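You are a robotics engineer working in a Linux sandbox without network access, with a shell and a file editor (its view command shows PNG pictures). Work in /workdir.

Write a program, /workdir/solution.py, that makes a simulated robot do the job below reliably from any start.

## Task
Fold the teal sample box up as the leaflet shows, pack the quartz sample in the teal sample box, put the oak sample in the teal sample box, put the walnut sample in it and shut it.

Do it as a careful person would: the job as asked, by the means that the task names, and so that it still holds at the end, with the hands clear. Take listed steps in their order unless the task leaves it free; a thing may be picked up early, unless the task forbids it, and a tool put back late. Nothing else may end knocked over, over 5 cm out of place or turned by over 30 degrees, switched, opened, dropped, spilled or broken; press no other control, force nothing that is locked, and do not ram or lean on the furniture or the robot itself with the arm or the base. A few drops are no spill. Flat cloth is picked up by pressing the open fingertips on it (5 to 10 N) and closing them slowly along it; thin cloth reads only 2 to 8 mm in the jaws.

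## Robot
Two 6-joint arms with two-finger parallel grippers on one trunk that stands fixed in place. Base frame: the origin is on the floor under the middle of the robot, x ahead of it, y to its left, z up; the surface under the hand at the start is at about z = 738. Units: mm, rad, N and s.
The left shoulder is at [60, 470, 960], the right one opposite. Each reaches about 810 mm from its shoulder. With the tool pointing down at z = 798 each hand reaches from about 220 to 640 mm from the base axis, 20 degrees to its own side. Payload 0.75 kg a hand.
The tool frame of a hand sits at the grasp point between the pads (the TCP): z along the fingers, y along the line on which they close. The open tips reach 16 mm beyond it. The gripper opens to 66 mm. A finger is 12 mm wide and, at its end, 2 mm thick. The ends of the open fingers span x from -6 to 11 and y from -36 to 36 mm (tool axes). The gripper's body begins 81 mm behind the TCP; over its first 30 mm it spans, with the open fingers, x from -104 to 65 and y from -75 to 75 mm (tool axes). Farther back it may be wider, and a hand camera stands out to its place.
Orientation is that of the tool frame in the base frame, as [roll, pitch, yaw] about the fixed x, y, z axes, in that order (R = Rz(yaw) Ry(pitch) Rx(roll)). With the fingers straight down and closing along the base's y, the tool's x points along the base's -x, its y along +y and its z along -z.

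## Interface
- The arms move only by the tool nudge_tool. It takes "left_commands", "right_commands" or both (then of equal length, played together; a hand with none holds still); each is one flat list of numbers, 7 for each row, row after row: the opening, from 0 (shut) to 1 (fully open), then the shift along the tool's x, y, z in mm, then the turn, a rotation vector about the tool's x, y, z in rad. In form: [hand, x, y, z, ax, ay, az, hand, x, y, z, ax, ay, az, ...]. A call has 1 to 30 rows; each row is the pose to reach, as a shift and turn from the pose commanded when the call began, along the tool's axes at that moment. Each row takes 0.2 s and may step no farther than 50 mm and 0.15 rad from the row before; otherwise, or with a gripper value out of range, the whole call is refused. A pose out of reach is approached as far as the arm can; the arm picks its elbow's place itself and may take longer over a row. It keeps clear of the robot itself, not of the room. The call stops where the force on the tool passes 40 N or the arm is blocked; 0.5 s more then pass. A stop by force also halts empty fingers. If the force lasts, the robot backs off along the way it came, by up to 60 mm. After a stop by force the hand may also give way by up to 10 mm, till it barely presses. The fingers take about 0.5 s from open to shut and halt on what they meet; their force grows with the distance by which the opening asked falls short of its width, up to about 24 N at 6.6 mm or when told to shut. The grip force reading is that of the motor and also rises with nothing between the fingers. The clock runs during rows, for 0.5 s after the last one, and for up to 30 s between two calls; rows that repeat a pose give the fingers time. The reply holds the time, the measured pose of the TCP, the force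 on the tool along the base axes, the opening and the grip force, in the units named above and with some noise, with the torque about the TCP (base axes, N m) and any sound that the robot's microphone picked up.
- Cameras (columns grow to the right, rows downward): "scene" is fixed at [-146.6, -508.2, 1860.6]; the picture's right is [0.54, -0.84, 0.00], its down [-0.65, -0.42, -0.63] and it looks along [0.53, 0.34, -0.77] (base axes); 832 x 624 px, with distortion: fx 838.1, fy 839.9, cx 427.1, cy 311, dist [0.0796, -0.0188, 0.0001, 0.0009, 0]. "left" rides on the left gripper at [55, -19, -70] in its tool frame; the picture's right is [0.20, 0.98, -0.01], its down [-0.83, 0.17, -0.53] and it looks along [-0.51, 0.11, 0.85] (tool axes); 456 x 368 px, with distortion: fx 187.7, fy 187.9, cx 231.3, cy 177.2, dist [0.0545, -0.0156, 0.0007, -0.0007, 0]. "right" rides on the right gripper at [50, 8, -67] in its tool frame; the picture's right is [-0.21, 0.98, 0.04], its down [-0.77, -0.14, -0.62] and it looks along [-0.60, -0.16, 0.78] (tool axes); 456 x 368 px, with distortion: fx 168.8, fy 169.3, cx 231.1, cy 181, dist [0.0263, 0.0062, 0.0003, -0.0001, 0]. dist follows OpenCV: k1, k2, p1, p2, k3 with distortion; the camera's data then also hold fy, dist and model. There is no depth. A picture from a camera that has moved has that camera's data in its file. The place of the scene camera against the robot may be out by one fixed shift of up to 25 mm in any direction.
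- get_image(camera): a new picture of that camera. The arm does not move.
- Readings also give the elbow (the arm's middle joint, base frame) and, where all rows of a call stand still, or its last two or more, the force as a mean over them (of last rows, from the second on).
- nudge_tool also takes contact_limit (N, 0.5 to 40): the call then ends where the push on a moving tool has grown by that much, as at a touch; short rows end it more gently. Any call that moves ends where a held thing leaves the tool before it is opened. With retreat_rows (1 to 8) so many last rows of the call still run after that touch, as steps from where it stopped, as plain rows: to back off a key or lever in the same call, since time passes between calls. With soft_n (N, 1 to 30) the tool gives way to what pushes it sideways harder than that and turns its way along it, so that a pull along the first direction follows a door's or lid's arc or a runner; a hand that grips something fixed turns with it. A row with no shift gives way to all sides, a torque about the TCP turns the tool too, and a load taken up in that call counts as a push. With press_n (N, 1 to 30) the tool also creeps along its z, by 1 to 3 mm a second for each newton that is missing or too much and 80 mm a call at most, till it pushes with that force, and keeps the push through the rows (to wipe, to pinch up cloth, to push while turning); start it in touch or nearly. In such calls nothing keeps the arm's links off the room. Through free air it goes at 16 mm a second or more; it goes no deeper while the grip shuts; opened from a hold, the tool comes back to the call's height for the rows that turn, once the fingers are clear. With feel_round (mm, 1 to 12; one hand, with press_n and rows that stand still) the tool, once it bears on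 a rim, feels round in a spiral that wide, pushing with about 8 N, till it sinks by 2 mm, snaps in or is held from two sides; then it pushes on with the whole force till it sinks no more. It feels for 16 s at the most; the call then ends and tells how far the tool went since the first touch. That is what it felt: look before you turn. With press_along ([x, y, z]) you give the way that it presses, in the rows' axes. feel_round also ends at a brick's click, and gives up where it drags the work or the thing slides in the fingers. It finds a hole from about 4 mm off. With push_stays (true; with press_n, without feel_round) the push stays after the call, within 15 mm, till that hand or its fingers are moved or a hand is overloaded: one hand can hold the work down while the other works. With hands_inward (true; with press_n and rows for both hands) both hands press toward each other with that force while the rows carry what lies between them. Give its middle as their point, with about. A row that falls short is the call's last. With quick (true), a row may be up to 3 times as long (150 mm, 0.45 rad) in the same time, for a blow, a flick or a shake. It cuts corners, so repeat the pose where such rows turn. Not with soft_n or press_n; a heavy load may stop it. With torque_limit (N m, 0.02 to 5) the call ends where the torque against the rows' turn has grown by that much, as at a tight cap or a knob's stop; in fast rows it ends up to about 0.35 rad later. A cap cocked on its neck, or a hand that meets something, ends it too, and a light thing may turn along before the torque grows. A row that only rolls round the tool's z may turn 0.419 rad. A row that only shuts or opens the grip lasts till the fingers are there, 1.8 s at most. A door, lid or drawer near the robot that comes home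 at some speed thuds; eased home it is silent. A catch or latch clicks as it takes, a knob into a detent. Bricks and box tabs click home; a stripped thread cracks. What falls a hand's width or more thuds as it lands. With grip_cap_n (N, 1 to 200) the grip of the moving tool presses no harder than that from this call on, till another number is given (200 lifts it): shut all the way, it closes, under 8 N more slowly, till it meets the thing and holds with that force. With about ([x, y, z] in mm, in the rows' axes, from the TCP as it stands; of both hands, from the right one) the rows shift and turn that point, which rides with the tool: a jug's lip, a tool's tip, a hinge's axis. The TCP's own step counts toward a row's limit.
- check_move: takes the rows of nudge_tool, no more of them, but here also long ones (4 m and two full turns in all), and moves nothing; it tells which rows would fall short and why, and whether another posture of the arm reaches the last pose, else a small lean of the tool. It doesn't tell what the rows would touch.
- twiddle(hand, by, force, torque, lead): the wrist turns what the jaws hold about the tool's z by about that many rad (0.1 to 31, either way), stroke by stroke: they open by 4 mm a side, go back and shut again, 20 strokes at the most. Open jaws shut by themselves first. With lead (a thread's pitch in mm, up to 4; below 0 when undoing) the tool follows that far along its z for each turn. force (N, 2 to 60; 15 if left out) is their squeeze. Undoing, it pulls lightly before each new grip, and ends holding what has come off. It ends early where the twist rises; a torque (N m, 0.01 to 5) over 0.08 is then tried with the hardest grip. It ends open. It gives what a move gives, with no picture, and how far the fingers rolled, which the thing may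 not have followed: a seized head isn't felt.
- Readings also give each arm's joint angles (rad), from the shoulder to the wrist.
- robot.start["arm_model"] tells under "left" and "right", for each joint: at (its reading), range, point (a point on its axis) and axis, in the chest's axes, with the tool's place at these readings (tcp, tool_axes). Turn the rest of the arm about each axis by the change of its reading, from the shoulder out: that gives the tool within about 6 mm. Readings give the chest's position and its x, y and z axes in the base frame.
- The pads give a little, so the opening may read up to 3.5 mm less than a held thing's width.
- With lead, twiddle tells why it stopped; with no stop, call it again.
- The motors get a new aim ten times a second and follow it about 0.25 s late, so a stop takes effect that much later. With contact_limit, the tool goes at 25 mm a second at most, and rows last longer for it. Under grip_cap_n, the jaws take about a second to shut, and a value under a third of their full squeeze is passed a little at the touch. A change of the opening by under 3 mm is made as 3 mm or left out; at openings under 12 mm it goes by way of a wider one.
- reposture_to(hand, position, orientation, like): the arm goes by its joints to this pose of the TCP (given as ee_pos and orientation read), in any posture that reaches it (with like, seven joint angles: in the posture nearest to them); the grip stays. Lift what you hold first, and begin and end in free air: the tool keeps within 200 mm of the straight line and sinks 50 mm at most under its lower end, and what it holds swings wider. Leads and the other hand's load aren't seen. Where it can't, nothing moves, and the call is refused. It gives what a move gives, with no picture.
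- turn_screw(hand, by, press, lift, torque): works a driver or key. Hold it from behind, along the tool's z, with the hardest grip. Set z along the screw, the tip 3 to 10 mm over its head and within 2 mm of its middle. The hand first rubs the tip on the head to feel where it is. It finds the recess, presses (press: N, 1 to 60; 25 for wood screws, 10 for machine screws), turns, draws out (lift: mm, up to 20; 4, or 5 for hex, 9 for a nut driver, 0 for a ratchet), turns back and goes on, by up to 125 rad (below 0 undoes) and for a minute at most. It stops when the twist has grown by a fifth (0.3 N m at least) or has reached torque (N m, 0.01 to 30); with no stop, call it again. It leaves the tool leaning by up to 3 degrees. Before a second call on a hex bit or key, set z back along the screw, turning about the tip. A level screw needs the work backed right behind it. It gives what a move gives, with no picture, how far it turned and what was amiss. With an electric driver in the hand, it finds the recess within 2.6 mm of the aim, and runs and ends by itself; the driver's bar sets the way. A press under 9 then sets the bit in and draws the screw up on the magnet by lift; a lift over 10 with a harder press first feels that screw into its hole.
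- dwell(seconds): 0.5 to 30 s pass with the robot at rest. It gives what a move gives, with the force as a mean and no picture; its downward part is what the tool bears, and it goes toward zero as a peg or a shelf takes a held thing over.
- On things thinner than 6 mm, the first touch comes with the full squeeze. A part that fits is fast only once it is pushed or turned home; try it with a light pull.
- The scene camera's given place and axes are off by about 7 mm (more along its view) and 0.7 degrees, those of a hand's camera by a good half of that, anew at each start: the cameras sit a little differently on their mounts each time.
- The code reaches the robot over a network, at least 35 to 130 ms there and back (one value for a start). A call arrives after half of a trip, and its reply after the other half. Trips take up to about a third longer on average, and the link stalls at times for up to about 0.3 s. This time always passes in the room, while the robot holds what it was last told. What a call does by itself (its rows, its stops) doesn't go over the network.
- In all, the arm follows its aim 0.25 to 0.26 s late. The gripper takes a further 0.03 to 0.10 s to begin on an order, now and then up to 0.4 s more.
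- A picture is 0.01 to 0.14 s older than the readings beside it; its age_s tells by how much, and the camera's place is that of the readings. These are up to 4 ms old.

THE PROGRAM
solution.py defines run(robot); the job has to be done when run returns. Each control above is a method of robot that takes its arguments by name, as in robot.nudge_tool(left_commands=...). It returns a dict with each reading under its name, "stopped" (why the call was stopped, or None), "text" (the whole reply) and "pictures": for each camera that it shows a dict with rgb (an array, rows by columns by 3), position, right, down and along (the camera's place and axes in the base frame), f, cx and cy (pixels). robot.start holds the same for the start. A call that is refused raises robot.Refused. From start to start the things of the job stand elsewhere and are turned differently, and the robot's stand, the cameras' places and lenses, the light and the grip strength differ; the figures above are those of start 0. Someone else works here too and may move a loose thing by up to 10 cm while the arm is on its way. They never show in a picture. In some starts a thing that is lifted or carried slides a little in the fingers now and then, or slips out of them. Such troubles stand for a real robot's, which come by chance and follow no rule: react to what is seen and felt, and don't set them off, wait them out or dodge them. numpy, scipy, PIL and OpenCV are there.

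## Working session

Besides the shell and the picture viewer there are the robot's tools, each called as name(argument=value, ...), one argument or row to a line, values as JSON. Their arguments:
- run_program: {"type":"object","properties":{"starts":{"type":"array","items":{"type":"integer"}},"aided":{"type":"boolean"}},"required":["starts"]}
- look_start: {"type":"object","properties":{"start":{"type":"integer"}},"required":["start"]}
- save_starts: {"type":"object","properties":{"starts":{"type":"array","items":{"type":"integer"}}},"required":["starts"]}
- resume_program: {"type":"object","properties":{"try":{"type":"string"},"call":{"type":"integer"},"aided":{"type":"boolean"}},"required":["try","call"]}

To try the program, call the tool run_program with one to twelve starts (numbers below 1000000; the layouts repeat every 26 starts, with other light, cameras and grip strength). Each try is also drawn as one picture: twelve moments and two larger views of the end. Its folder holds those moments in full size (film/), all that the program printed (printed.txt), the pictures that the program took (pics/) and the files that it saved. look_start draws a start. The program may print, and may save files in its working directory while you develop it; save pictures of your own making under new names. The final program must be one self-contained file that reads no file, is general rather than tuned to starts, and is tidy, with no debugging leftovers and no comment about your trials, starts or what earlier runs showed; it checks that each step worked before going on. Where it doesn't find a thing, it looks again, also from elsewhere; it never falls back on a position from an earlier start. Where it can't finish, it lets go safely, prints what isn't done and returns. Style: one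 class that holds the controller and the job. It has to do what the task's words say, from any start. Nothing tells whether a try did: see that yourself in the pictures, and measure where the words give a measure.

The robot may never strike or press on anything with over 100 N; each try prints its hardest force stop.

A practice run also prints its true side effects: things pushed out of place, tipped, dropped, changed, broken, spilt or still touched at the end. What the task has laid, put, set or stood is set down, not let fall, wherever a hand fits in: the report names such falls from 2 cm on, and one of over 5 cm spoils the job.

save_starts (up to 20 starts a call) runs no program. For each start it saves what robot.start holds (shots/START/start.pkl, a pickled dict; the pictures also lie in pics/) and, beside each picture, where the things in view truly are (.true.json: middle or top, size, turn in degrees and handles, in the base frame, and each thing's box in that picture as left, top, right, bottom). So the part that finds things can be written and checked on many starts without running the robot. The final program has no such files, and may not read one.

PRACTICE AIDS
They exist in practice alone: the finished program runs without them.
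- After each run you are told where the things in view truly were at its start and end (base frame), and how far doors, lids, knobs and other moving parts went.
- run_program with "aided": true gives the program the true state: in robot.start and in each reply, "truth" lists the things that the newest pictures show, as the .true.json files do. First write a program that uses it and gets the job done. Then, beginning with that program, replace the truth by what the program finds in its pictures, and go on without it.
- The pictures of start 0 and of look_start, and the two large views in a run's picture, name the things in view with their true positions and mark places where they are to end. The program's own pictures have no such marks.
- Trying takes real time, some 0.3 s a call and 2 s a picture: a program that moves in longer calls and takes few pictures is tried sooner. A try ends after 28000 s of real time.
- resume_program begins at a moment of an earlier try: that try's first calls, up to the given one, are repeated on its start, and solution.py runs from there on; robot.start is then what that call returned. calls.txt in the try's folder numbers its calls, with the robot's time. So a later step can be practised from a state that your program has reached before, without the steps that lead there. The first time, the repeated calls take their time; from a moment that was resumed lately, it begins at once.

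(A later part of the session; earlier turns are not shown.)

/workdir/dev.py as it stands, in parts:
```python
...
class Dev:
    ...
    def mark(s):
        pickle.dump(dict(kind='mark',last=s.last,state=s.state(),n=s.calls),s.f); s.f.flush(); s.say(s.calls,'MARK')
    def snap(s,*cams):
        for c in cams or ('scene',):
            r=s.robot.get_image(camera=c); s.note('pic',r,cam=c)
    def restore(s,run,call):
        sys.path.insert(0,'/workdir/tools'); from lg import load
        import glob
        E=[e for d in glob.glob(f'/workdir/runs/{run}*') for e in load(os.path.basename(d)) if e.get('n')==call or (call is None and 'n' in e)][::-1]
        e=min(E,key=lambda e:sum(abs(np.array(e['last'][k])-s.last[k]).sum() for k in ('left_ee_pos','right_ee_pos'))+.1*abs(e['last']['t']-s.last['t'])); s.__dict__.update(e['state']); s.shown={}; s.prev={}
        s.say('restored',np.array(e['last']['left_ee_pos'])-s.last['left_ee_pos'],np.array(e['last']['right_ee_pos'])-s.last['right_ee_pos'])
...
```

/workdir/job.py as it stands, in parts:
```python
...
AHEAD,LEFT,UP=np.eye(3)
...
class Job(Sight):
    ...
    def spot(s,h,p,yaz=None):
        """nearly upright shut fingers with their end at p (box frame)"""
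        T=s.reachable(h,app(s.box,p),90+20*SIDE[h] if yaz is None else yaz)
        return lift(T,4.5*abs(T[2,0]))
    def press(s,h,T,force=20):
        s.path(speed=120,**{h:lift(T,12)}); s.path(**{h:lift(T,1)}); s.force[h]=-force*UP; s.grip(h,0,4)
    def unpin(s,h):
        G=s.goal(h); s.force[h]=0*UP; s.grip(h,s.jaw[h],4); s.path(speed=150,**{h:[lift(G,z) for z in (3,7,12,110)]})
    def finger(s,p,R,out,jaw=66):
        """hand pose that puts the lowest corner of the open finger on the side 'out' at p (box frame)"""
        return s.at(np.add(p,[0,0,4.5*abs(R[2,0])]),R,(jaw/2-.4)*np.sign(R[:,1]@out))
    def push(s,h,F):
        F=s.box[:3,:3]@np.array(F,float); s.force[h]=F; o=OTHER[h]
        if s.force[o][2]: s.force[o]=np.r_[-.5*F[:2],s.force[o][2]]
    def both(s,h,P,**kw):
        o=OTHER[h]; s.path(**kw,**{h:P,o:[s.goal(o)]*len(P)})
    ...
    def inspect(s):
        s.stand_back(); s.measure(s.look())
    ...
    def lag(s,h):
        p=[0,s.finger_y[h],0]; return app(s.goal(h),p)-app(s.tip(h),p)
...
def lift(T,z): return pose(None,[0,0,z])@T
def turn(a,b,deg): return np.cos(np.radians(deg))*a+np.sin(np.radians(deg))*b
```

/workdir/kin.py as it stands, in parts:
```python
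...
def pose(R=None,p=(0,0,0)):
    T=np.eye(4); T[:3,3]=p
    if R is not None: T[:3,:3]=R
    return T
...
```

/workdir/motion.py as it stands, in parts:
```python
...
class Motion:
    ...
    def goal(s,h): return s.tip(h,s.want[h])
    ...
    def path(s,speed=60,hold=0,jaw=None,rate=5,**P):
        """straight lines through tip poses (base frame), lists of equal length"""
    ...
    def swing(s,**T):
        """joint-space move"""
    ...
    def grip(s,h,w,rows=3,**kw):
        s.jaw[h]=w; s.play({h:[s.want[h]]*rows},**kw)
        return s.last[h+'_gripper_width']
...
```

```bash
cd /workdir && cat sight.py
```

```text
from motion import *
from scipy.ndimage import map_coordinates
def both(half): return half+[(-x,y) for x,y in half[::-1]]
PANELS={'base':(None,0,0,both([(91.5,-96.5),(91.5,96.6)])),
 'fw':('base',(0,-96.5),(0,-1),both([(92.5,-147.5),(92.5,-96.5)])),
 'wt':('fw',(0,-147.5),(0,-1),both([(89,-154.5),(89,-147.5)])),
 'iw':('wt',(0,-154.5),(0,-1),both([(33,-204.5),(34,-207.4),(66,-207.4),(67,-204.5),(85.6,-204.5),(88.5,-154.5)])),
 'bw':('base',(0,96.6),(0,1),both([(90.5,96.6),(90.5,147.7)])),
 'lid':('bw',(0,147.7),(0,1),both([(87,147.7),(87,330.7)])),
 'flap':('lid',(0,330.7),(0,1),both([(80.9,330.7),(69.1,373)]))}
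for n,k in (('L',-1),('R',1)):
    m=lambda P:[(k*x,y) for x,y in P][::k]
    PANELS[n+'s']=('base',(k*91.5,0),(k,0),m([(91.5,-93),(142.5,-93),(142.5,93),(91.5,93)]))
    PANELS[n+'fe']=(n+'s',(0,-93),(0,-1),m([(94.3,-153.2),(131,-153),(140.4,-133.7),(140.6,-93),(94.3,-93)]))
    PANELS[n+'be']=(n+'s',(0,93),(0,1),m([(94.3,93),(140.6,93),(140,132.5),(130.5,151.3),(94.3,151.6)]))
    PANELS[n+'w']=('lid',(k*87,0),(k,0),m([(87,154),(99.8,158.2),(111.2,169.8),(120.1,184),(128,200),(128,306.8),(87,323)]))
CORNER=np.array([8.7,32.6,16.])
CAMERAS=('scene',*HANDS)
def tealness(rgb):
    c=rgb.astype(np.float32); return (c[...,1]+.4*c[...,2]-1.4*c[...,0])/(c.sum(-1)+30)
def twist(x): return pose(rotmat(x[3:6]*1e-3),x[:3])
class Sight(Motion):
    def __init__(s,robot):
        super().__init__(robot)
        s.cal={'scene':np.zeros(7),'left':np.zeros(16),'right':np.zeros(16)}
        m=np.zeros((3600,2400),np.uint8)
        for _,_,_,P in PANELS.values(): cv2.fillPoly(m,[np.int32(np.round((np.array(P)+[300,370])*4))],1)
        for x in (-68,33): m[int((370-91.5)*4):(370-87)*4,(300+x)*4:(335+x)*4]=0
        s.outline=(cv2.distanceTransform(1-m,cv2.DIST_L2,0)-cv2.distanceTransform(m,cv2.DIST_L2,0))[::4,::4]/4+.12
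    def look(s,*cams):
        views=[]
        for c in cams or CAMERAS:
            r=s.robot.get_image(camera=c); s.note('pic',r,cam=c); views.append(s.view(c,r['pictures'][c]))
        return views
    def view(s,c,p):
        v=dict(p,cam=c)
        if c in HANDS:
            q=read_q(s.last,c); T=cam_pose(p)@inv(s.mount[c]); F=fk(c,q); J=jac(c,q)*np.repeat([1,200],3)[:,None]
            v['q']=q+np.linalg.solve(J.T@J+400*np.eye(6),J.T@np.r_[T[:3,3]-F[:3,3],200*rotvec(T[:3,:3]@F[:3,:3].T)])
        rgb=cv2.GaussianBlur(p['rgb'].astype(np.float32),(0,0),.6); t=tealness(cv2.GaussianBlur(rgb,(0,0),.8))
        v['teal']=t>.15; v['wood']=(t<-.02)&(rgb[...,0]>60)
        grow=lambda m,n:cv2.dilate(m.astype(np.float32),np.ones((n,n)))
        near=v['wood']&(grow(v['teal'],15)>0); v['rim']=np.zeros((0,3))
        if near.sum()>50:
            w=unit(np.median(rgb[near],0)); d=np.median(rgb[v['teal']],0); a=rgb@(d-w*(d@w)); a=a/np.maximum(grow(cv2.blur(a,(3,3)),7),1)-.5
            ok=(grow(v['teal'],5)>0)&(grow(v['wood'],7)>0); uv=[]
            for dy,dx in ((0,1),(1,0)):
                b=np.roll(a,(-dy,-dx),(0,1)); y,x=np.nonzero((ok&(a*b<0))[2:-2,2:-2]); y+=2; x+=2
                u=a[y,x]/(a[y,x]-b[y,x]); uv.append(np.c_[x+dx*u,y+dy*u])
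            uv=np.vstack(uv)
            if len(uv)>40: v['rim']=rays(p,uv[::3])
        return v
    def corners(s,h,v,rgb):
        """where the outer corners of the open fingertips show in a hand's picture"""
        out=[]; grey=cv2.GaussianBlur(rgb.astype(np.float32)[...,1],(0,0),.5)
        for k in (1,-1):
            c,end,back=project(v,app(inv(s.mount[h]),(CORNER+[[0,0,0],[-8,0,0],[4,6,-16]])*[1,k,1])); d=unit(unit(c-back)+unit(c-end)); n=np.array([-d[1],d[0]])
            for size in (30,14,8):
                A,B=np.meshgrid(*[np.linspace(-size,size,121)]*2,indexing='ij'); G=np.float32(c+A[...,None]*d+B[...,None]*n)
                g=cv2.remap(grey,G[...,0],G[...,1],cv2.INTER_LINEAR); dark=np.percentile(g[:20],15)
                lab=cv2.connectedComponents(np.uint8(g<.5*(dark+np.median(g[90:,30:91]))))[1]; m=lab==np.bincount(lab[:20].ravel(),minlength=2)[1:].argmax()+1
                a,b=(A+.5*B)[m].max(),(A-.5*B)[m].max(); c=c+d*(a+b)/2+n*(a-b)
            out.append(c)
        return np.array(out)
    def eye(s,v,x=None):
        c=v['cam']; x=s.cal[c] if x is None else x
        return (pose(None,x[13:])@fk(c,v['q']+x[7:13]*1e-3)@s.mount[c] if c in HANDS else cam_pose(v))@twist(x)
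    def rough(s,views):
        """pose of the flat blank by matching its shape on a map of the table"""
        M=sum(rectify(dict(v,rgb=np.float32(v['teal'])-.7*np.float32(v['wood'])),inv(s.eye(v)),(-200,1100),(-900,1000),8.,s.box[2,3]) for v in views)
        X,Y=np.meshgrid(*[np.arange(-400,401,8.)]*2,indexing='ij'); best=[]
        for a in np.radians(np.arange(-180,180,4)):
            c,n=np.cos(a),np.sin(a); T=map_coordinates(s.outline,[c*Y-n*X+370,c*X+n*Y+300],order=0,cval=9)<0
            _,top,_,(j,i)=cv2.minMaxLoc(cv2.matchTemplate(M,np.float32(T),cv2.TM_CCORR)); best.append((top/T.sum(),a,200+8*i,-500+8*j))
        top,a,x,y=max(best)
        return pose(rz(a),[x,y,s.box[2,3]]),top
    def misfit(s,v,T):
        """how far (px) the teal rim in a view lies from the flat blank's outline; T: camera in box frame"""
        D=v['rim']@T[:3,:3].T; k=(1.5-T[2,3])/np.minimum(D[:,2],-.05); P=T[:2,3]+k[:,None]*D[:,:2]
        return map_coordinates(s.outline,[P[:,1]+370,P[:,0]+300],order=1,mode='nearest',output=float)/(k/v['f']+.5)
    def descend(s,f,x,spread,scales,mean=0):
        for c in scales:
            r=f(x); J=np.array([f(x+e*.2)-f(x-e*.2) for e in np.eye(len(x))]).T/.4
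            w=1/(1+(r/c)**2)**2/(c*c*4); H=J.T@(J*w[:,None])+np.diag(1/spread**2)
            x=x-np.linalg.solve(H,J.T@(w*r)+(x-mean)/spread**2)
        return x
    def calibrate(s,views,scales=(8,6,4,3,2,2,1.5,1.5,1.5)):
        tips={h:[(V[0],s.corners(h,V[0],np.mean([v['rgb'] for v in V],0)))] for h in HANDS for V in [[v for v in views if v['cam']==h]]}
        views=[v for v in views if len(v['rim'])]; B=s.box; part={'scene':slice(4,11),'left':slice(11,27),'right':slice(27,43)}
        box=lambda x:B@pose(rz(x[3]*1e-3),x[:3]); memo={}
        def f(x):
            out=[]
            for c in CAMERAS:
                key=(c,*x[:4],*x[part[c]])
                if key not in memo: memo[key]=[s.misfit(v,inv(box(x))@s.eye(v,x[part[c]]))-x[part[c]][6] for v in views if v['cam']==c]+[
                    np.tile(np.ravel(project(v,app(inv(s.mount[c]@twist(x[part[c]])),CORNER*[[1,1,1],[1,-1,1]]))-uv)*.1,1000) for v,uv in tips.get(c,[])]
                out+=memo[key]
            return np.concatenate(out)
        spread=np.array([1e3]*4+[20]*3+[10]*3+[.3]+([4]*3+[6]*3+[.3]+[30]*3+[60]*3+[4]*3)*2,float)
        x=s.descend(f,np.r_[np.zeros(4),np.concatenate([s.cal[c] for c in CAMERAS])],spread,scales)
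        s.box=box(x); s.cal={c:x[part[c]] for c in CAMERAS}; s.off={h:s.cal[h][7:13]*1e-3 for h in HANDS}; s.shift={h:s.cal[h][13:] for h in HANDS}; s.floor=s.box[2,3]+8
        return [np.mean(abs(s.misfit(v,inv(s.box)@s.eye(v)))<1) for v in views]
    def overview(s):
        s.swing(**{h:pose(orient(0,0,90+20*SIDE[h]),[270,-200*SIDE[h],1080]) for h in HANDS})
        return s.look()
    def find_blank(s):
        s.box=pose(None,[0,0,740.]); views=s.overview(); s.box,top=s.rough(views)
        s.calibrate(views,(40,30,25,20,15,12,10,8,6,4,3,2,2))
        return s.survey(views,((90,35,40,260),(90,15,90,190),(130,25,170,260)))
    def survey(s,views,stands=((130,25,170,260),(20,30,140,240),(90,15,90,190),(90,35,40,260),(30,10,-10,240),(0,0,90,300))):
        for az,tilt,yaz,far in stands:
            T={}
            for h in HANDS:
                k=SIDE[h]; R=orient(k*az,tilt,90+k*(yaz-90)); aim=app(s.box,[0,-110 if k>0 else 260,0])
                p=aim-R@app(s.mount[h]@pose(),far*unit([0,-.3,1])); p[0]=np.clip(p[0],280,500); p[2]=max(p[2],s.box[2,3]+110)
                mid=app(s.box,[0,75,0])[1]; p[1]=mid-k*max(k*(mid-p[1]),150)
                w=p-215*R[:,2]-SHOULDER[h]; p-=w*max(0,1-560/np.linalg.norm(w)); T[h]=pose(R,p)
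            s.swing(**T); views+=s.look(*HANDS)
        return s.calibrate(views)
    def locate(s,views,scales=(20,14,10,7,5,3,2,1.5,1.5)):
        views=[v for v in views if len(v['rim'])]; B=s.box; E=[s.eye(v) for v in views]
        box=lambda x:B@pose(rz(x[2]*1e-3),[*x[:2],0])
        f=lambda x:np.concatenate([s.misfit(v,inv(box(x))@e)-s.cal[v['cam']][6] for v,e in zip(views,E)])
        x=s.descend(f,np.zeros(3),np.full(3,1e3),scales); s.box=box(x)
        return np.mean(abs(f(x))<1.5)
```

```bash
cd /workdir && cat job.py dev.py solution.py v.sh va.sh; ls tools
```

```text
from sight import *
WORK=(415.,0.)
AHEAD,LEFT,UP=np.eye(3)
CREASE=230.
class Job(Sight):
    def reachable(s,h,p,yaz,least=0):
        """pose with the tip at p, tilted away from the shoulder no more than the reach asks"""
        d=p-SHOULDER[h]; r=np.hypot(*d[:2]); az=np.degrees(np.arctan2(d[1],d[0]))
        return pose(orient(az,max(least,np.degrees(np.arcsin(np.clip((r-555)/215,0,.8)))),yaz),p)
    def drag(s,target):
        up=lambda z:pose(None,[0,0,z]); spots={}
        far=lambda h,p:max(np.linalg.norm((app(B,p)-SHOULDER[h])[:2]) for B in (s.box,target))
        for h in HANDS:
            p=np.array([0,(-125 if s.fold['Rs']<20 else -55) if h=='right' else 250,1.5]); p[0]=np.clip(330-app(s.box,p)[0],-25,70)
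            if far(h,p)<690: spots[h]=p
        if len(spots)<2:
            p=np.array([0,65,1.5]); spots={min(HANDS,key=lambda h:far(h,p)):p}
        for h in HANDS: s.jaw[h]=0.
        on=lambda h,u,z=0:up(z)@s.reachable(h,app(blend(s.box,target,u),spots[h]),90+20*SIDE[h])
        s.swing(**{h:on(h,0,70) if h in spots else pose(orient(0,0,90+20*SIDE[h]),[300,-300*SIDE[h],950]) for h in HANDS})
        s.path(speed=100,**{h:on(h,0) for h in spots})
        for h in spots: s.force[h]=np.array([0,0,-8.])
        s.path(**{h:on(h,0) for h in spots}); start={h:s.tip(h)[:3,3]-s.goal(h)[:3,3] for h in spots}
        s.path(speed=80,**{h:[on(h,u) for u in (.25,.5,.75,1)] for h in spots})
        for k in range(2):
            s.path(**{h:pose(None,(on(h,1)[:3,3]+start[h]-s.tip(h)[:3,3])*[1,1,0])@s.goal(h) for h in spots})
        s.path(**{h:on(h,1) for h in spots})
        for h in spots: s.force[h]=np.zeros(3)
        s.path(speed=150,**{h:on(h,1,130) for h in spots})
        for h in HANDS: s.jaw[h]=66.
    def centre_blank(s):
        for k in range(4):
            target=pose(None,[*WORK,s.box[2,3]]); D=inv(target)@s.box
            if k and np.linalg.norm(D[:2,3])<10 and abs(D[1,0])<.035: break
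            s.drag(target); views=s.overview(); s.box=s.rough(views)[0]; s.locate(views)
        return s.survey(views)
    def spot(s,h,p,yaz=None):
        """nearly upright shut fingers with their end at p (box frame)"""
        T=s.reachable(h,app(s.box,p),90+20*SIDE[h] if yaz is None else yaz)
        return lift(T,4.5*abs(T[2,0]))
    def press(s,h,T,force=20):
        s.path(speed=120,**{h:lift(T,12)}); s.path(**{h:lift(T,1)}); s.force[h]=-force*UP; s.grip(h,0,4)
    def unpin(s,h):
        G=s.goal(h); s.force[h]=0*UP; s.grip(h,s.jaw[h],4); s.path(speed=150,**{h:[lift(G,z) for z in (3,7,12,110)]})
    def finger(s,p,R,out,jaw=66):
        """hand pose that puts the lowest corner of the open finger on the side 'out' at p (box frame)"""
        return s.at(np.add(p,[0,0,4.5*abs(R[2,0])]),R,(jaw/2-.4)*np.sign(R[:,1]@out))
    def push(s,h,F):
        F=s.box[:3,:3]@np.array(F,float); s.force[h]=F; o=OTHER[h]
        if s.force[o][2]: s.force[o]=np.r_[-.5*F[:2],s.force[o][2]]
    def both(s,h,P,**kw):
        o=OTHER[h]; s.path(**kw,**{h:P,o:[s.goal(o)]*len(P)})
    def stand_back(s):
        s.jaw={h:66. for h in HANDS}
        s.swing(**{h:s.at([-20,30-125*SIDE[h],150],orient(90*SIDE[h],35,90-75*SIDE[h])) for h in HANDS})
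    def inspect(s):
        s.stand_back(); s.measure(s.look())
    def lift_edge(s,h,c,out,length,R,top,push):
        """raise a flat panel by pushing a fingertip against its cut edge"""
        at=lambda a,r,z:s.finger(c+(length+r)*turn(out,UP,a)+z*UP,R,out)
        s.path(speed=120,**{h:at(0,7,12)}); s.path(speed=25,**{h:[at(0,6,1),at(0,5,-2)]})
        s.push(h,-3*UP); s.both(h,[at(0,0,-2)]); s.push(h,-push*out-2*UP); s.both(h,[at(0,-1,-2)],hold=3)
        s.push(h,-push*out+1.5*UP); s.both(h,[at(0,-1,2.5)],speed=2,rate=.3)
        D=pose(None,-s.lag(h)*[1,1,0]); s.both(h,[D@at(a,-1,0) for a in np.linspace(0,top,5)[1:]],speed=30)
        s.push(h,0*UP); s.both(h,[D@at(top,r,0) for r in (3,10,20)])
    def fold_flat(s,name,h,along,z0,z1,pin,most):
        """fold a panel that lies on the table up and far over, so that it stays upright"""
        _,c,out,P=PANELS[name]; out=np.array([*out,0.]); edge=abs(np.cross(out,UP)); c=np.array([*c,0.])+along*edge; o=OTHER[h]
        length=(np.array(P)@out[:2]).max()-c@out; way=lambda a:turn(out,UP,a); s.tag=name; bend=CREASE/length
        hand=lambda a:facing(unit(z0)+min(a/80,1)*(unit(z1)-unit(z0)),edge*SIDE[h])
        def begin(T):
            s.finger_y[h]=32.6*np.sign(hand(0)[:,1]@out); s.jaw={h:66.,o:0.}; P=s.spot(o,[*pin,1.5],90+75*SIDE[h]); s.swing(**{o:lift(P,80),h:lift(T,70)}); s.press(o,P)
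        def end():
            s.path(speed=120,**{h:lift(s.goal(h),70)}); s.finger_y[h]=0.; s.unpin(o); s.inspect()
        def at(a,extra=0):
            R=hand(a); d=unit(unit(edge*(R[:,2]@edge)-R[:,2])+.07*out); E=c+length*way(a)-1.5*way(a+90)
            return s.finger(E+extra*out-(d*min(12,(E[2]+2)/d[2]) if d@way(a+90)>0 else 12*way(a)),R,out)
        for k in range(6):
            if s.fold[name]>4: break
            begin(s.finger(c+(length+7)*out,hand(35),out)); s.lift_edge(h,c,out,length,hand(35),33,12); end()
        if s.fold[name]<=4: raise Halt(name+' stays flat')
        a=s.fold[name]; begin(at(a,8)); s.path(speed=120,**{h:lift(at(a,8),12)}); s.path(speed=25,**{h:[at(a,8),at(a,-2)]})
        s.push(h,-3*out); s.both(h,[at(a,-2)],hold=1)
        for b in (a+25,90,125,most):
            s.push(h,bend*way(b+80)-3*out*(b<70)); s.both(h,[at(x,-2*(b<70)) for x in np.linspace(a,b,5)[1:]]); a=b
        for k in range(3):
            s.bear(h,s.box[:3,:3]@way(a+90),16); s.grip(h,66,5)
        s.push(h,0*UP); s.both(h,[at(x) for x in np.linspace(most,60,7)[1:]]); end()
    def lag(s,h):
        p=[0,s.finger_y[h],0]; return app(s.goal(h),p)-app(s.tip(h),p)
    def bring(s,x,y):
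        for k in range(4):
            target=pose(None,[x,y,s.box[2,3]]); D=inv(target)@s.box
            if abs(D[0,3])<8 and abs(D[1,3])<14 and abs(D[1,0])<.05: return
            s.tag='bring'; s.drag(target); s.inspect()
        raise Halt('box does not slide')
    def bear(s,h,n,most):
        """raise the push along n (base frame) by what the tip's lag asks"""
        J=jac(h,s.want[h]+s.off[h],TIP[:3,3]+[0,s.finger_y[h],0])[:3]; lag=s.lag(h)@n
        s.force[h]=n*np.clip(np.linalg.norm(s.force[h])+lag/((n@J)**2/STIFF*1e-3).sum(),0,most)
    def fold_ear(s,name,most):
        side,c,out,_=PANELS[name]; k=PANELS[side][2][0]; out=np.array([*out,0.]); h='left' if out[1]>0 else 'right'; o=OTHER[h]; s.tag=name
        c=np.array([k*91.5,c[1],28]); way=lambda a:turn(out,-k*AHEAD,a)
        at=lambda a:s.spot(h,c+40*way(a)-12*way(a+90),90)
        G=s.at([k*91.5,-out[1]*25,28],facing([0,out[1]*(.6 if k>0 else .3),-1],[0,SIDE[o],0]))
        s.jaw={h:0.,o:50.}; a=s.fold[name]-20; s.swing(**{o:lift(G,60),h:lift(at(a),60)}); s.path(speed=100,**{o:G,h:at(a)})
        s.grip(o,0,1); s.force[o]=-8*UP; s.grip(o,0,2)
        s.path(**{h:[at(x) for x in np.linspace(a,most,12)[1:]]},hold=3); s.snap('scene',h)
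        s.path(**{h:[at(x) for x in np.linspace(most,70,6)[1:]]})
        s.force[o]=0*UP; s.grip(o,0,2); s.grip(o,50,1); s.path(speed=120,**{g:lift(s.goal(g),70) for g in HANDS}); s.inspect()
def facing(z,edge):
    """fingers along z, their inner faces along the direction edge"""
    z=unit(z); c=unit(np.cross(z,edge)); return np.c_[np.cross(c,z),c,z]
def lift(T,z): return pose(None,[0,0,z])@T
def turn(a,b,deg): return np.cos(np.radians(deg))*a+np.sin(np.radians(deg))*b
import pickle,time,os,sys,traceback
from job import *
np.set_printoptions(linewidth=200,suppress=True,precision=1)
SHORT={'left side':'Ls','right side':'Rs','left front ear':'Lfe','right front ear':'Rfe','left back ear':'Lbe','right back ear':'Rbe','front wall':'fw','wall top':'wt','inner wall':'iw','back wall':'bw','lid':'lid','left lid wing':'Lw','right lid wing':'Rw','lid flap':'flap'}
class Dev:
    calls=0; quiet=False; gauge=np.eye(4)
    def settle(s,*a,**k):
        q=s.quiet; s.quiet=True; super().settle(*a,**k); s.quiet=q
    def begin(s):
        s.f=open('log.pkl','wb'); s.txt=open('log.txt','w'); s.tag=''; s.shown={}; s.prev={}
        pickle.dump(dict(kind='start',r=s.robot.start),s.f)
    def say(s,*a): print(*a,file=s.txt,flush=True)
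    def angles(s,r=None):
        return {SHORT[t['name'][16:]]:t['now'] for t in (r or s.last).get('truth',[]) if 'now' in t}
    def true_box(s,r=None):
        th={t['name'][16:]:t for t in (r or s.last).get('truth',[]) if t['name'].startswith('teal')}
        M={'':(0,0),'left side':(-91.5,0),'right side':(91.5,0),'front wall':(0,-96.5),'back wall':(0,96.6)}
        ks=[k for k in M if k in th]
        if len(ks)<2: return None
        A=np.array([[*M[k],0] for k in ks]); B=np.array([th[k].get('pivot',th[k]['centre']) for k in ks]); a=A-A.mean(0); b=B-B.mean(0)
        y=np.arctan2((a[:,0]*b[:,1]-a[:,1]*b[:,0]).sum(),(a[:,:2]*b[:,:2]).sum()); s.tilt=th.get('',{}).get('tilt')
        return s.gauge@pose(rz(y),B.mean(0)-rz(y)@A.mean(0))
    def state(s): return {k:v for k,v in s.__dict__.items() if k not in('quiet','robot','f','txt','last','views','outline')}
    def note(s,kind,r=None,**k):
        s.calls+=1
        pickle.dump(dict(kind=kind,r=r or s.last,last=s.last,state=s.state(),n=s.calls,**k),s.f); s.f.flush()
        if kind=='move': s.things={}
        s.seen.update(s.angles(r)); s.things.update({t['name']:t for t in (r or s.last).get('truth',[])})
        if kind!='move': return
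        out=f'{s.calls} {s.tag}'
        for h in HANDS:
            I=inv(s.box); p=(I@s.tip(h))[:3,3]; g=(I@s.goal(h))[:3,3]
            key=np.r_[p,g,s.last[h+'_gripper_width']]
            if h in s.prev and abs(key-s.prev[h]).max()<1: continue
            s.prev[h]=key
            out+=' %s(%.0f %.0f %.1f|%.0f %.0f %.0f|w%.0f F%.0f)'%(h[0].upper(),*p,*(p-g),s.last[h+'_gripper_width'],np.linalg.norm(s.last[h+'_ft_force']))
        A=s.angles(); B=s.true_box()
        if B is not None:
            D=inv(s.box)@B; A.update(bx=D[0,3],by=D[1,3],bz=D[2,3],byaw=np.degrees(np.arctan2(D[1,0],D[0,0])),tilt=s.tilt or 0)
        for n,a in A.items():
            if abs(a-s.shown.get(n,0))>=1.8: out+=f' {n}={a:.0f}'; s.shown[n]=a
        for l in s.last['text'].split('\n'):
            if not l.startswith(('left_','right_','t:','chest','stops so')) and 'allow' not in l: out+=' !'+l[:200]
        if not s.quiet or '!' in out or (s.quiet==2 and '=' in out): s.say(out)
    def mark(s):
        pickle.dump(dict(kind='mark',last=s.last,state=s.state(),n=s.calls),s.f); s.f.flush(); s.say(s.calls,'MARK')
    def snap(s,*cams):
        for c in cams or ('scene',):
            r=s.robot.get_image(camera=c); s.note('pic',r,cam=c)
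    def restore(s,run,call):
        sys.path.insert(0,'/workdir/tools'); from lg import load
        import glob
        E=[e for d in glob.glob(f'/workdir/runs/{run}*') for e in load(os.path.basename(d)) if e.get('n')==call or (call is None and 'n' in e)][::-1]
        e=min(E,key=lambda e:sum(abs(np.array(e['last'][k])-s.last[k]).sum() for k in ('left_ee_pos','right_ee_pos'))+.1*abs(e['last']['t']-s.last['t'])); s.__dict__.update(e['state']); s.shown={}; s.prev={}
        s.say('restored',np.array(e['last']['left_ee_pos'])-s.last['left_ee_pos'],np.array(e['last']['right_ee_pos'])-s.last['right_ee_pos'])
class X(Dev,Job):
    def __init__(s,robot):
        super().__init__(robot); s.begin(); s.fold={n:0. for n in PANELS}; s.seen={}; s.things={}
    def measure(s,views):
        s.fold.update(s.seen); s.box=s.true_box(dict(truth=list(s.things.values()))); s.say('   fold',{k:round(v) for k,v in s.fold.items() if abs(v)>1.5},'box',s.box[:3,3],round(np.degrees(np.arctan2(s.box[1,0],s.box[0,0])),1))
    def known(s):
        s.off={'left':np.array([42.6,15,-12,-124.3,1,-6.1])*1e-3,'right':np.array([5.8,2,5,7.2,-34,56.8])*1e-3}
        c,y=pickle.load(open('/workdir/shots/poses.pkl','rb'))[1]; s.box=pose(rz(y),c)
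def guarded(job,cls=None):
    def run(robot):
        s=(cls or X)(robot)
        try: job(s)
        except Exception as e:
            s.say('9999 EXC',repr(e)[:300],[(f.name,f.lineno) for f in traceback.extract_tb(e.__traceback__)][1:])
            s.snap('scene')
    return run
import sys; sys.path.insert(0,'/workdir')
from dev import *
@guarded
def run(s):
    s.restore('035',134); s.quiet=2; s.measure(s.look('scene'))
    s.fold_flat('Ls','right',-60,(.42,-.15,-.9),(0,0,-1),(50,-10),156); s.mark()
    s.fold_ear('Rfe',158); s.mark()
    s.fold_ear('Lfe',158); s.mark()
#!/bin/bash
# v.sh [first last cams]: log of the newest run and its contact sheet
r=$(ls -d /workdir/runs/*/ | sort -V | tail -1); r=$(basename $r); echo $r
awk -v a=${1:-0} -v b=${2:-99999} '{if($1+0>0)n=$1+0; if(n>=a&&n<=b)print}' /workdir/runs/$r/log.txt | cut -c1-700
cd /workdir/tools; python3 show.py $r ${1:-0} ${2:-99999} $3 2>&1 | tail -1
#!/bin/bash
# va.sh [n]: last n log lines of every start of the newest run
r=$(ls /workdir/runs | sort -V | tail -1); for d in $(ls -d /workdir/runs/${r%%_*}_* | sort -V); do echo "== $(basename $d)"; tail -n ${1:-5} $d/log.txt | cut -c1-400; done
__pycache__
a1.py
a2.py
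a3.py
a4.py
a5.py
a6.py
a7.py
b1.py
b2.py
b3.py
b4.py
b5.py
b6.py
b7.py
b8.py
cal.pkl
cc.py
ff.py
geom0.py
k1.py
lg.py
off.py
plot.py
r1.py
show.py
top.py
top2.py
```

```bash
cd /workdir && ls runs | tail -20 && ./v.sh 225 260 | tail -50; cat tools/show.py tools/lg.py tools/cc.py tools/off.py; ls runs/038_start19 runs/038_start19/film
```

```text
023_start0
023_start1
023_start19
024_start0
025_start0
026_start0
027_start0
028_start0
029_start0
030_start0
031_start0
032_start0
033_start0
034_start1
034_start19
034_start3
035_start19
036_start19
037_start19
038_start19
038_start19
229 MARK
230 Rfe L(91 25 86.5|-0 -0 -2|w50 F14) R(129 -116 89.5|2 -2 0|w0 F12) bx=0 by=0
232 Rfe L(90 26 24.3|-2 1 -4|w2 F9) Rs=88
234 Rfe R(68 -61 29.8|2 -0 1|w0 F11) Rfe=161
237 Rfe R(61 -119 28.5|3 -1 0|w0 F11) Rfe=86
   fold {'Ls': 84, 'Lfe': -12, 'Lbe': -12, 'Rs': 87, 'Rfe': 86, 'Rbe': -24} box [435.9   3.9 748.7] -0.5
244 MARK
247 Lfe L(-93 26 24.3|-2 1 -4|w2 F3) Ls=90 Rs=87
249 Lfe R(-61 -62 28.9|5 -1 1|w0 F11) Lfe=146
252 Lfe R(-56 -116 29.6|2 2 2|w0 F11) Lfe=78
254 Lfe L(-94 27 24.5|-2 2 -3|w50 F2) Ls=85
   fold {'Ls': 85, 'Lfe': 78, 'Lbe': -12, 'Rs': 87, 'Rfe': 86, 'Rbe': -24} box [435.1   4.9 748.7] -0.6
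259 MARK
from lg import *
from plot import *
from cam import *
# show.py run [first last] : contact sheet of the pictures; scene pictures cropped round the box
L=[e for e in load(sys.argv[1]) if e['kind']=='pic']
if len(sys.argv)>2: L=[e for e in L if int(sys.argv[2])<=e['n']<=int(sys.argv[3])]
if len(sys.argv)>4: L=[e for e in L if e['cam'][0] in sys.argv[4]]
ims=[]
for e in L:
    p=e['r']['pictures'][e['cam']]; im=p['rgb']
    if e['cam']=='scene':
        X=app(inv(cam_pose(p))@e['state']['box'],[0,20,40]); c=project(p,X); k=456/(p['f']*520/X[2])
        im=cv2.warpAffine(im,np.array([[k,0,228-k*c[0]],[0,k,184-k*c[1]]]),(456,368),flags=cv2.INTER_CUBIC)
    im=(255*(im/255)**.7).astype(np.uint8); cv2.putText(im,f"{e['n']} {e['cam'][0]} {e['state']['tag']}",(3,16),0,.6,(255,255,0),2); ims.append(im)
n=min(len(ims),3 if len(ims)<=6 else 4 if len(ims)<=16 else 6)
grid(ims,n,'/workdir/pics/a.png',min(1,1400/456/n))
import pickle,sys,glob
sys.path.insert(0,'/workdir')
def load(run):
    out=[]
    p=glob.glob(f'/workdir/runs/{run}*/log.pkl')[0] if not glob.glob(f'/workdir/runs/{run}/log.pkl') else f'/workdir/runs/{run}/log.pkl'
    with open(p,'rb') as f:
        while True:
            try: out.append(pickle.load(f))
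            except (EOFError,pickle.UnpicklingError): return out
from off import *
# cc.py run hand a b : lowest corners of both fingers in box frame, joints
run,h,a,b=sys.argv[1:5]; L=load(run); s,_=offline(run,Job,first=1e9,last=0)
for e in L[1:]:
    if e['kind']=='move' and int(a)<=e['n']<=int(b):
        s.last=e['last']; s.__dict__.update(e['state']); T=inv(s.box)@s.tip(h); w=s.last[h+'_gripper_width']/2-.4
        print(e['n'],*[app(T,[-4.5*np.sign(T[2,0]),k*w,0]) for k in (1,-1)],'z',T[:3,2]*100,'q',(s.joints(h)*57.3).round().astype(int),'F',np.array(s.last[h+'_ft_force']))
from lg import *
from plot import *
from dev import *
class Fake:
    def __init__(s,start): s.start=start
def offline(run,cls=Sight,first=0,last=1e9):
    L=load(run); st=L[0]['r']
    if 'left' not in st.get('pictures',{}) or L[1]['n']>1: st=pickle.load(open(f"/workdir/shots/{glob.glob(f'/workdir/runs/{run}*')[0].split('start')[1]}/start.pkl",'rb'))
    s=cls(Fake(st)); V=[]
    for e in L[1:]:
        if e['n']>last: break
        s.last=e['last']; s.__dict__.update(e['state'])
        if e['kind']=='pic' and e['n']>=first: V.append(dict(s.view(e['cam'],e['r']['pictures'][e['cam']]),e=e))
    return s,V
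runs/038_start19:
calls.txt
film
film.png
log.pkl
log.txt
pics
printed.txt
solution.py

runs/038_start19/film:
00_202s.png
01_214s.png
02_229s.png
03_241s.png
04_256s.png
05_271s.png
06_299s.png
07_310s.png
08_343s.png
09_370s.png
10_384s.png
11_396s.png
```

View /workdir/start0/pics/000_scene.png

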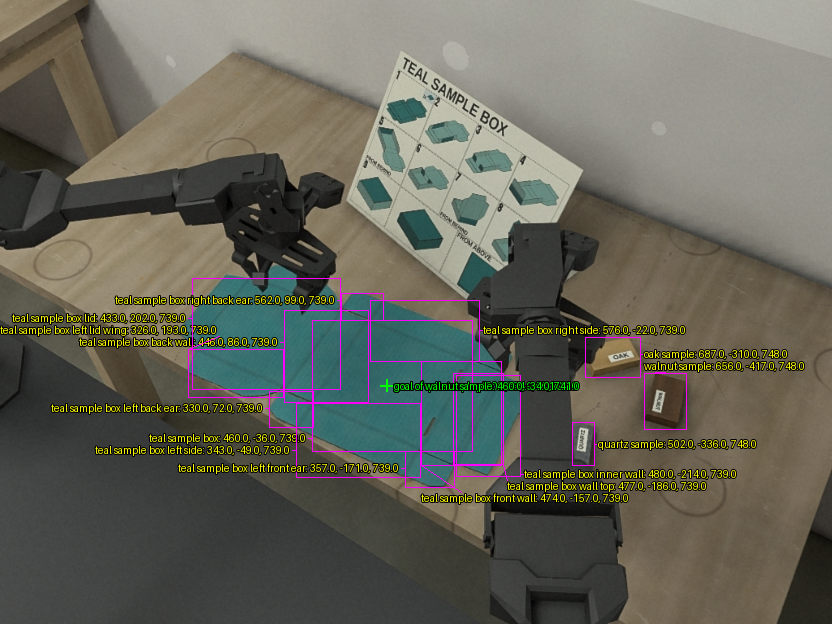

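View /workdir/pics/a.png

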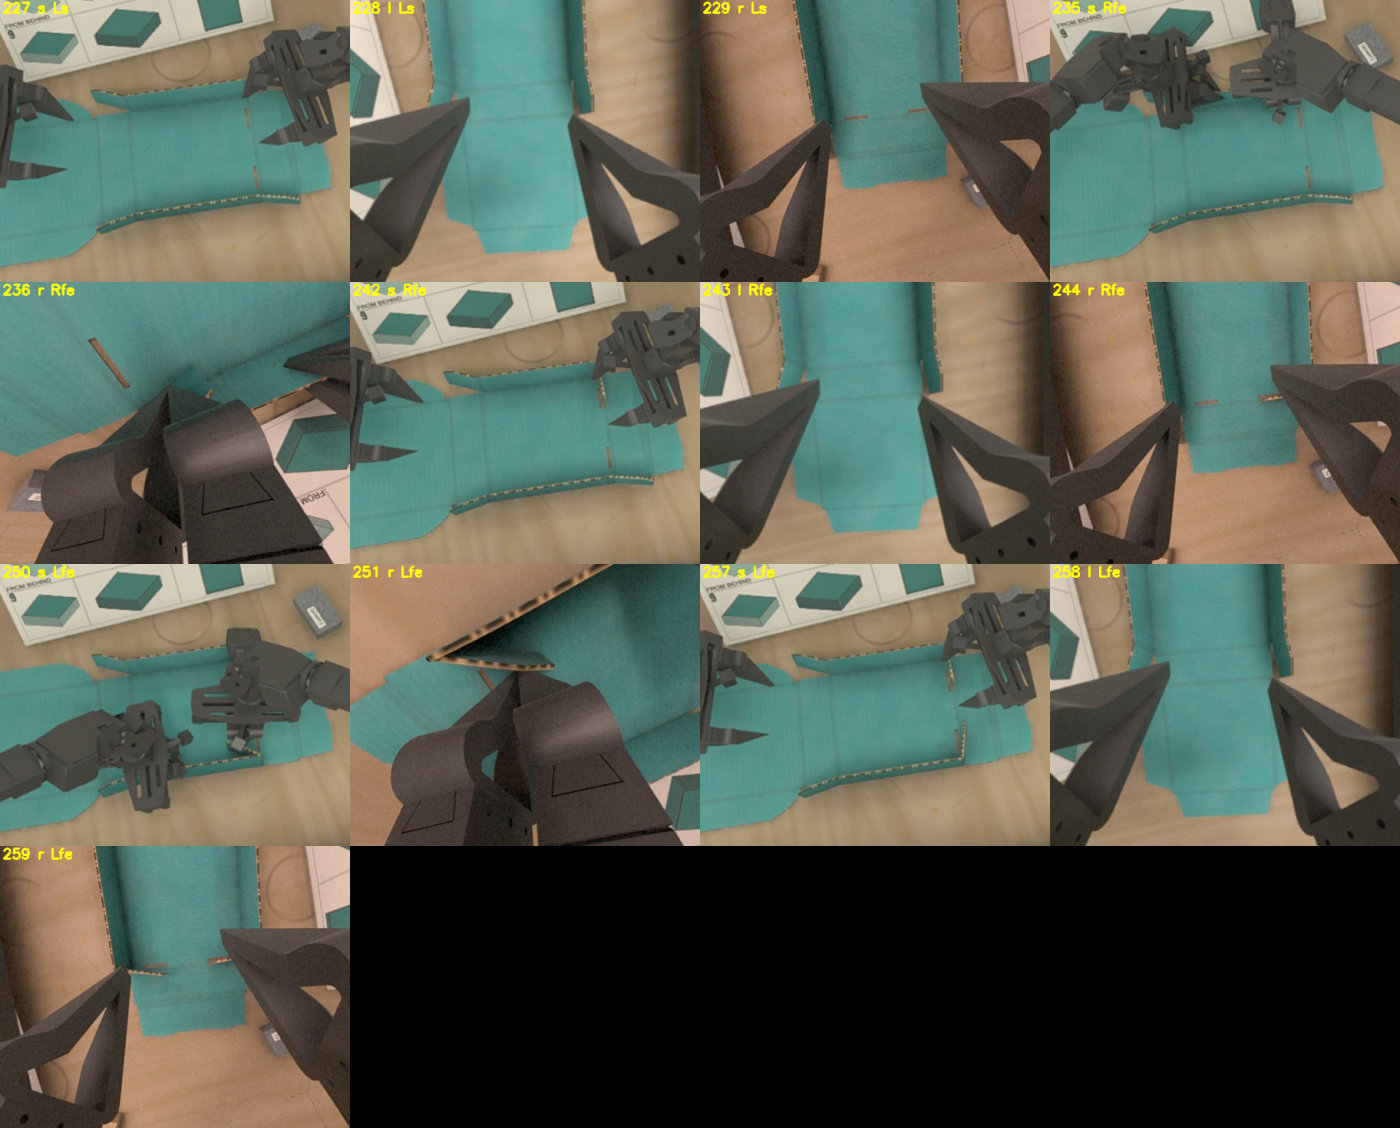

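```bash
cd /workdir && python3 - <<'E'
t=open('job.py').read()
t=t.replace("def facing(z,edge):","""    def raise_front(s):
        h,o='right','left'; c=np.array([0,-96.5,0]); out=-LEFT; R=facing([0,.33,-.94],-AHEAD); s.tag='fw'
        at=lambda a,r:s.finger(c+(108+r)*turn(out,UP,a),R,out)
        s.finger_y[h]=32.6*np.sign(R[:,1]@out); s.jaw={h:66.,o:0.}; P=s.spot(o,[0,60,1.5],90+75*SIDE[h])
        s.swing(**{o:lift(P,80),h:lift(at(0,7),70)}); s.press(o,P)
        s.path(speed=120,**{h:lift(at(0,7),12)}); s.path(speed=25,**{h:[lift(at(0,6),1),lift(at(0,3),-2.5),lift(at(0,0),-2.5)]})
        s.push(h,-8*out-2*UP); s.both(h,[lift(at(0,-1),-2.5)],hold=3); D=pose(None,-s.lag(h))
        s.push(h,-8*out+1.5*UP)
        for a in (2,5,10,20,35): s.both(h,[D@at(a,-1)],speed=10+a)
        s.push(h,-2*out); s.both(h,[at(50,-8),at(70,-14),at(90,-14),at(105,-16)]); s.snap('scene',h)
        s.push(h,0*UP); s.both(h,[at(a,-14) for a in (90,70,50,35)]+[at(35,20)])
        s.path(speed=120,**{h:lift(s.goal(h),70)}); s.finger_y[h]=0.; s.unpin(o); s.inspect()
    def roll_front(s):
        h,o='right','left'; s.tag='roll'; hand=lambda lean:facing(turn(-UP,LEFT,lean),-AHEAD)
        at=lambda y,z,lean,w:s.at([0,y,z],hand(lean),w/2)
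        a=np.radians(s.fold['fw']); P=s.spot(o,[0,65,1.5],90+75*SIDE[h]); s.jaw={h:0.,o:0.}
        s.swing(**{o:lift(P,80),h:at(-210,120,25,0)}); s.press(o,P)
        s.path(speed=120,**{h:at(-200,50,25,0)})
        for y,z,lean,w in ((-165,62,25,0),(-135,82,25,20),(-98,92,25,40),(-75,86,25,55),(-58,70,25,60),(-50,52,22,56),(-52,35,15,48),(-62,22,8,36),(-76,13,3,22),(-83,10,0,15)):
            s.path(speed=50,jaw={h:w},**{h:at(y,z,lean,w)})
        s.snap('scene',h); s.path(jaw={h:0},hold=3,**{h:at(-93,10,0,0)}); s.snap('scene',h)
        s.grip(h,40); s.path(speed=120,**{h:lift(s.goal(h),100)}); s.unpin(o); s.inspect()
def facing(z,edge):""")
open('job.py','w').write(t)
E
cat > solution.py <<'E'
import sys; sys.path.insert(0,'/workdir')
from dev import *
@guarded
def run(s):
    s.restore('038',259)
    for k in range(3):
        if s.fold['fw']<20: s.raise_front(); s.mark()
    s.roll_front(); s.mark()
E
```

```text
(no output)
```

resume_program(
  try="038_start19",
  call=259,
  aided=true,
)

```text
start 19: the program ran to its end; ended at 539 s after 97 calls; force stops 0; side effects: none; picture: runs/039_start19/film.png
truly, at the start (base frame, mm): teal sample box middle [288.0, -67.0, 750.0], turned 15.0 degrees; quartz sample middle [581.0, -213.0, 759.0], turned -159.0 degrees; teal sample box inside top [288.0, -65.0, 752.0], turned 15.0 degrees; oak sample middle [245.0, -330.0, 759.0], turned 161.0 degrees; walnut sample middle [474.0, -443.0, 759.0], turned 27.0 degrees; teal sample box right side middle [402.0, -37.0, 750.0], turned to 0.0 degrees (shut 90.0, open 0.0); teal sample box right back ear middle [370.0, 81.0, 750.0], turned to 0.0 degrees (shut 90.0, open 0.0); teal sample box back wall middle [257.0, 51.0, 750.0], turned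 to -0.0 degrees (shut 90.0, open 0.0); teal sample box right front ear middle [433.0, -156.0, 750.0], turned to -0.0 degrees (shut 90.0, open 0.0); teal sample box front wall middle [319.0, -185.0, 750.0], turned to -0.0 degrees (shut 90.0, open 0.0); teal sample box left side middle [175.0, -97.0, 750.0], turned to 0.0 degrees (shut 90.0, open 0.0); teal sample box right lid wing middle [330.0, 195.0, 750.0], turned to 0.0 degrees (shut 90.0, open 0.0); teal sample box wall top middle [327.0, -213.0, 750.0], turned to -0.0 degrees (shut 90.0, open 0.0); teal sample box lid middle [227.0, 165.0, 750.0], turned to 0.0 degrees (shut 90.0, open 0.0); teal sample box inner wall middle [334.0, -241.0, 750.0], turned to 0.0 degrees (shut 90.0, open 0.0); teal sample box left front ear middle [206.0, -215.0, 750.0], turned to -0.0 degrees (shut 90.0, open 0.0)
truly, at the end (base frame, mm): teal sample box middle [428.0, 10.0, 750.0], turned 1.0 degrees; quartz sample middle [581.0, -213.0, 759.0], turned -159.0 degrees; teal sample box inside top [428.0, 12.0, 752.0], turned 1.0 degrees; oak sample middle [245.0, -330.0, 759.0], turned 161.0 degrees; walnut sample middle [474.0, -443.0, 759.0], turned 27.0 degrees; teal sample box left front ear middle [364.0, -90.0, 778.0], turned to 77.7 degrees (shut 90.0, open 0.0); teal sample box right front ear middle [493.0, -84.0, 778.0], turned to 86.4 degrees (shut 90.0, open 0.0); teal sample box front wall middle [429.0, -112.0, 751.0], turned to 0.6 degrees (shut 90.0, open 0.0); teal sample box left back ear middle [327.0, 130.0, 775.0], turned to -11.7 degrees (shut 90.0, open 0.0); teal sample box wall top middle [430.0, -141.0, 751.0], turned to 0.1 degrees (shut 90.0, open 0.0); teal sample box back wall middle [427.0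, 133.0, 750.0], turned to -0.0 degrees (shut 90.0, open 0.0); teal sample box inner wall middle [430.0, -169.0, 751.0], turned to 0.2 degrees (shut 90.0, open 0.0); teal sample box lid middle [426.0, 250.0, 750.0], turned to -0.0 degrees (shut 90.0, open 0.0); teal sample box left side middle [334.0, 9.0, 776.0], turned to 84.6 degrees (shut 90.0, open 0.0); teal sample box right back ear middle [532.0, 131.0, 775.0], turned to -24.3 degrees (shut 90.0, open 0.0); teal sample box left lid wing middle [319.0, 252.0, 750.0], turned to 0.1 degrees (shut 90.0, open 0.0)
truly, parts that move: teal sample box right side turns from 90 (shut) to 0 (open) degrees: 0 at the start, 0 to 89.6 on the way, 86.5 at the end; teal sample box right back ear turns from 90 (shut) to 0 (open) degrees: 0 at the start, -24.4 to 0 on the way, -24.3 at the end; teal sample box back wall turns from 90 (shut) to 0 (open) degrees: -0 at the start, -0 to -0 on the way, -0 at the end; teal sample box right front ear turns from 90 (shut) to 0 (open) degrees: -0 at the start, -23.1 to 161.3 on the way, 86.4 at the end; teal sample box front wall turns from 90 (shut) to 0 (open) degrees: -0 at the start, -0 to 12.3 on the way, 0.6 at the end; teal sample box left side turns from 90 (shut) to 0 (open) degrees: 0 at the start, 0 to 146.8 on the way, 84.6 at the end; teal sample box right lid wing turns from 90 (shut) to 0 (open) degrees: 0 at the start, 0 to 0 on the way, 0 at the end; teal sample box wall top turns from 90 (shut) to 0 (open) degrees: -0 at the start, -0.1 to 12.2 on the way, 0.1 at the end
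```

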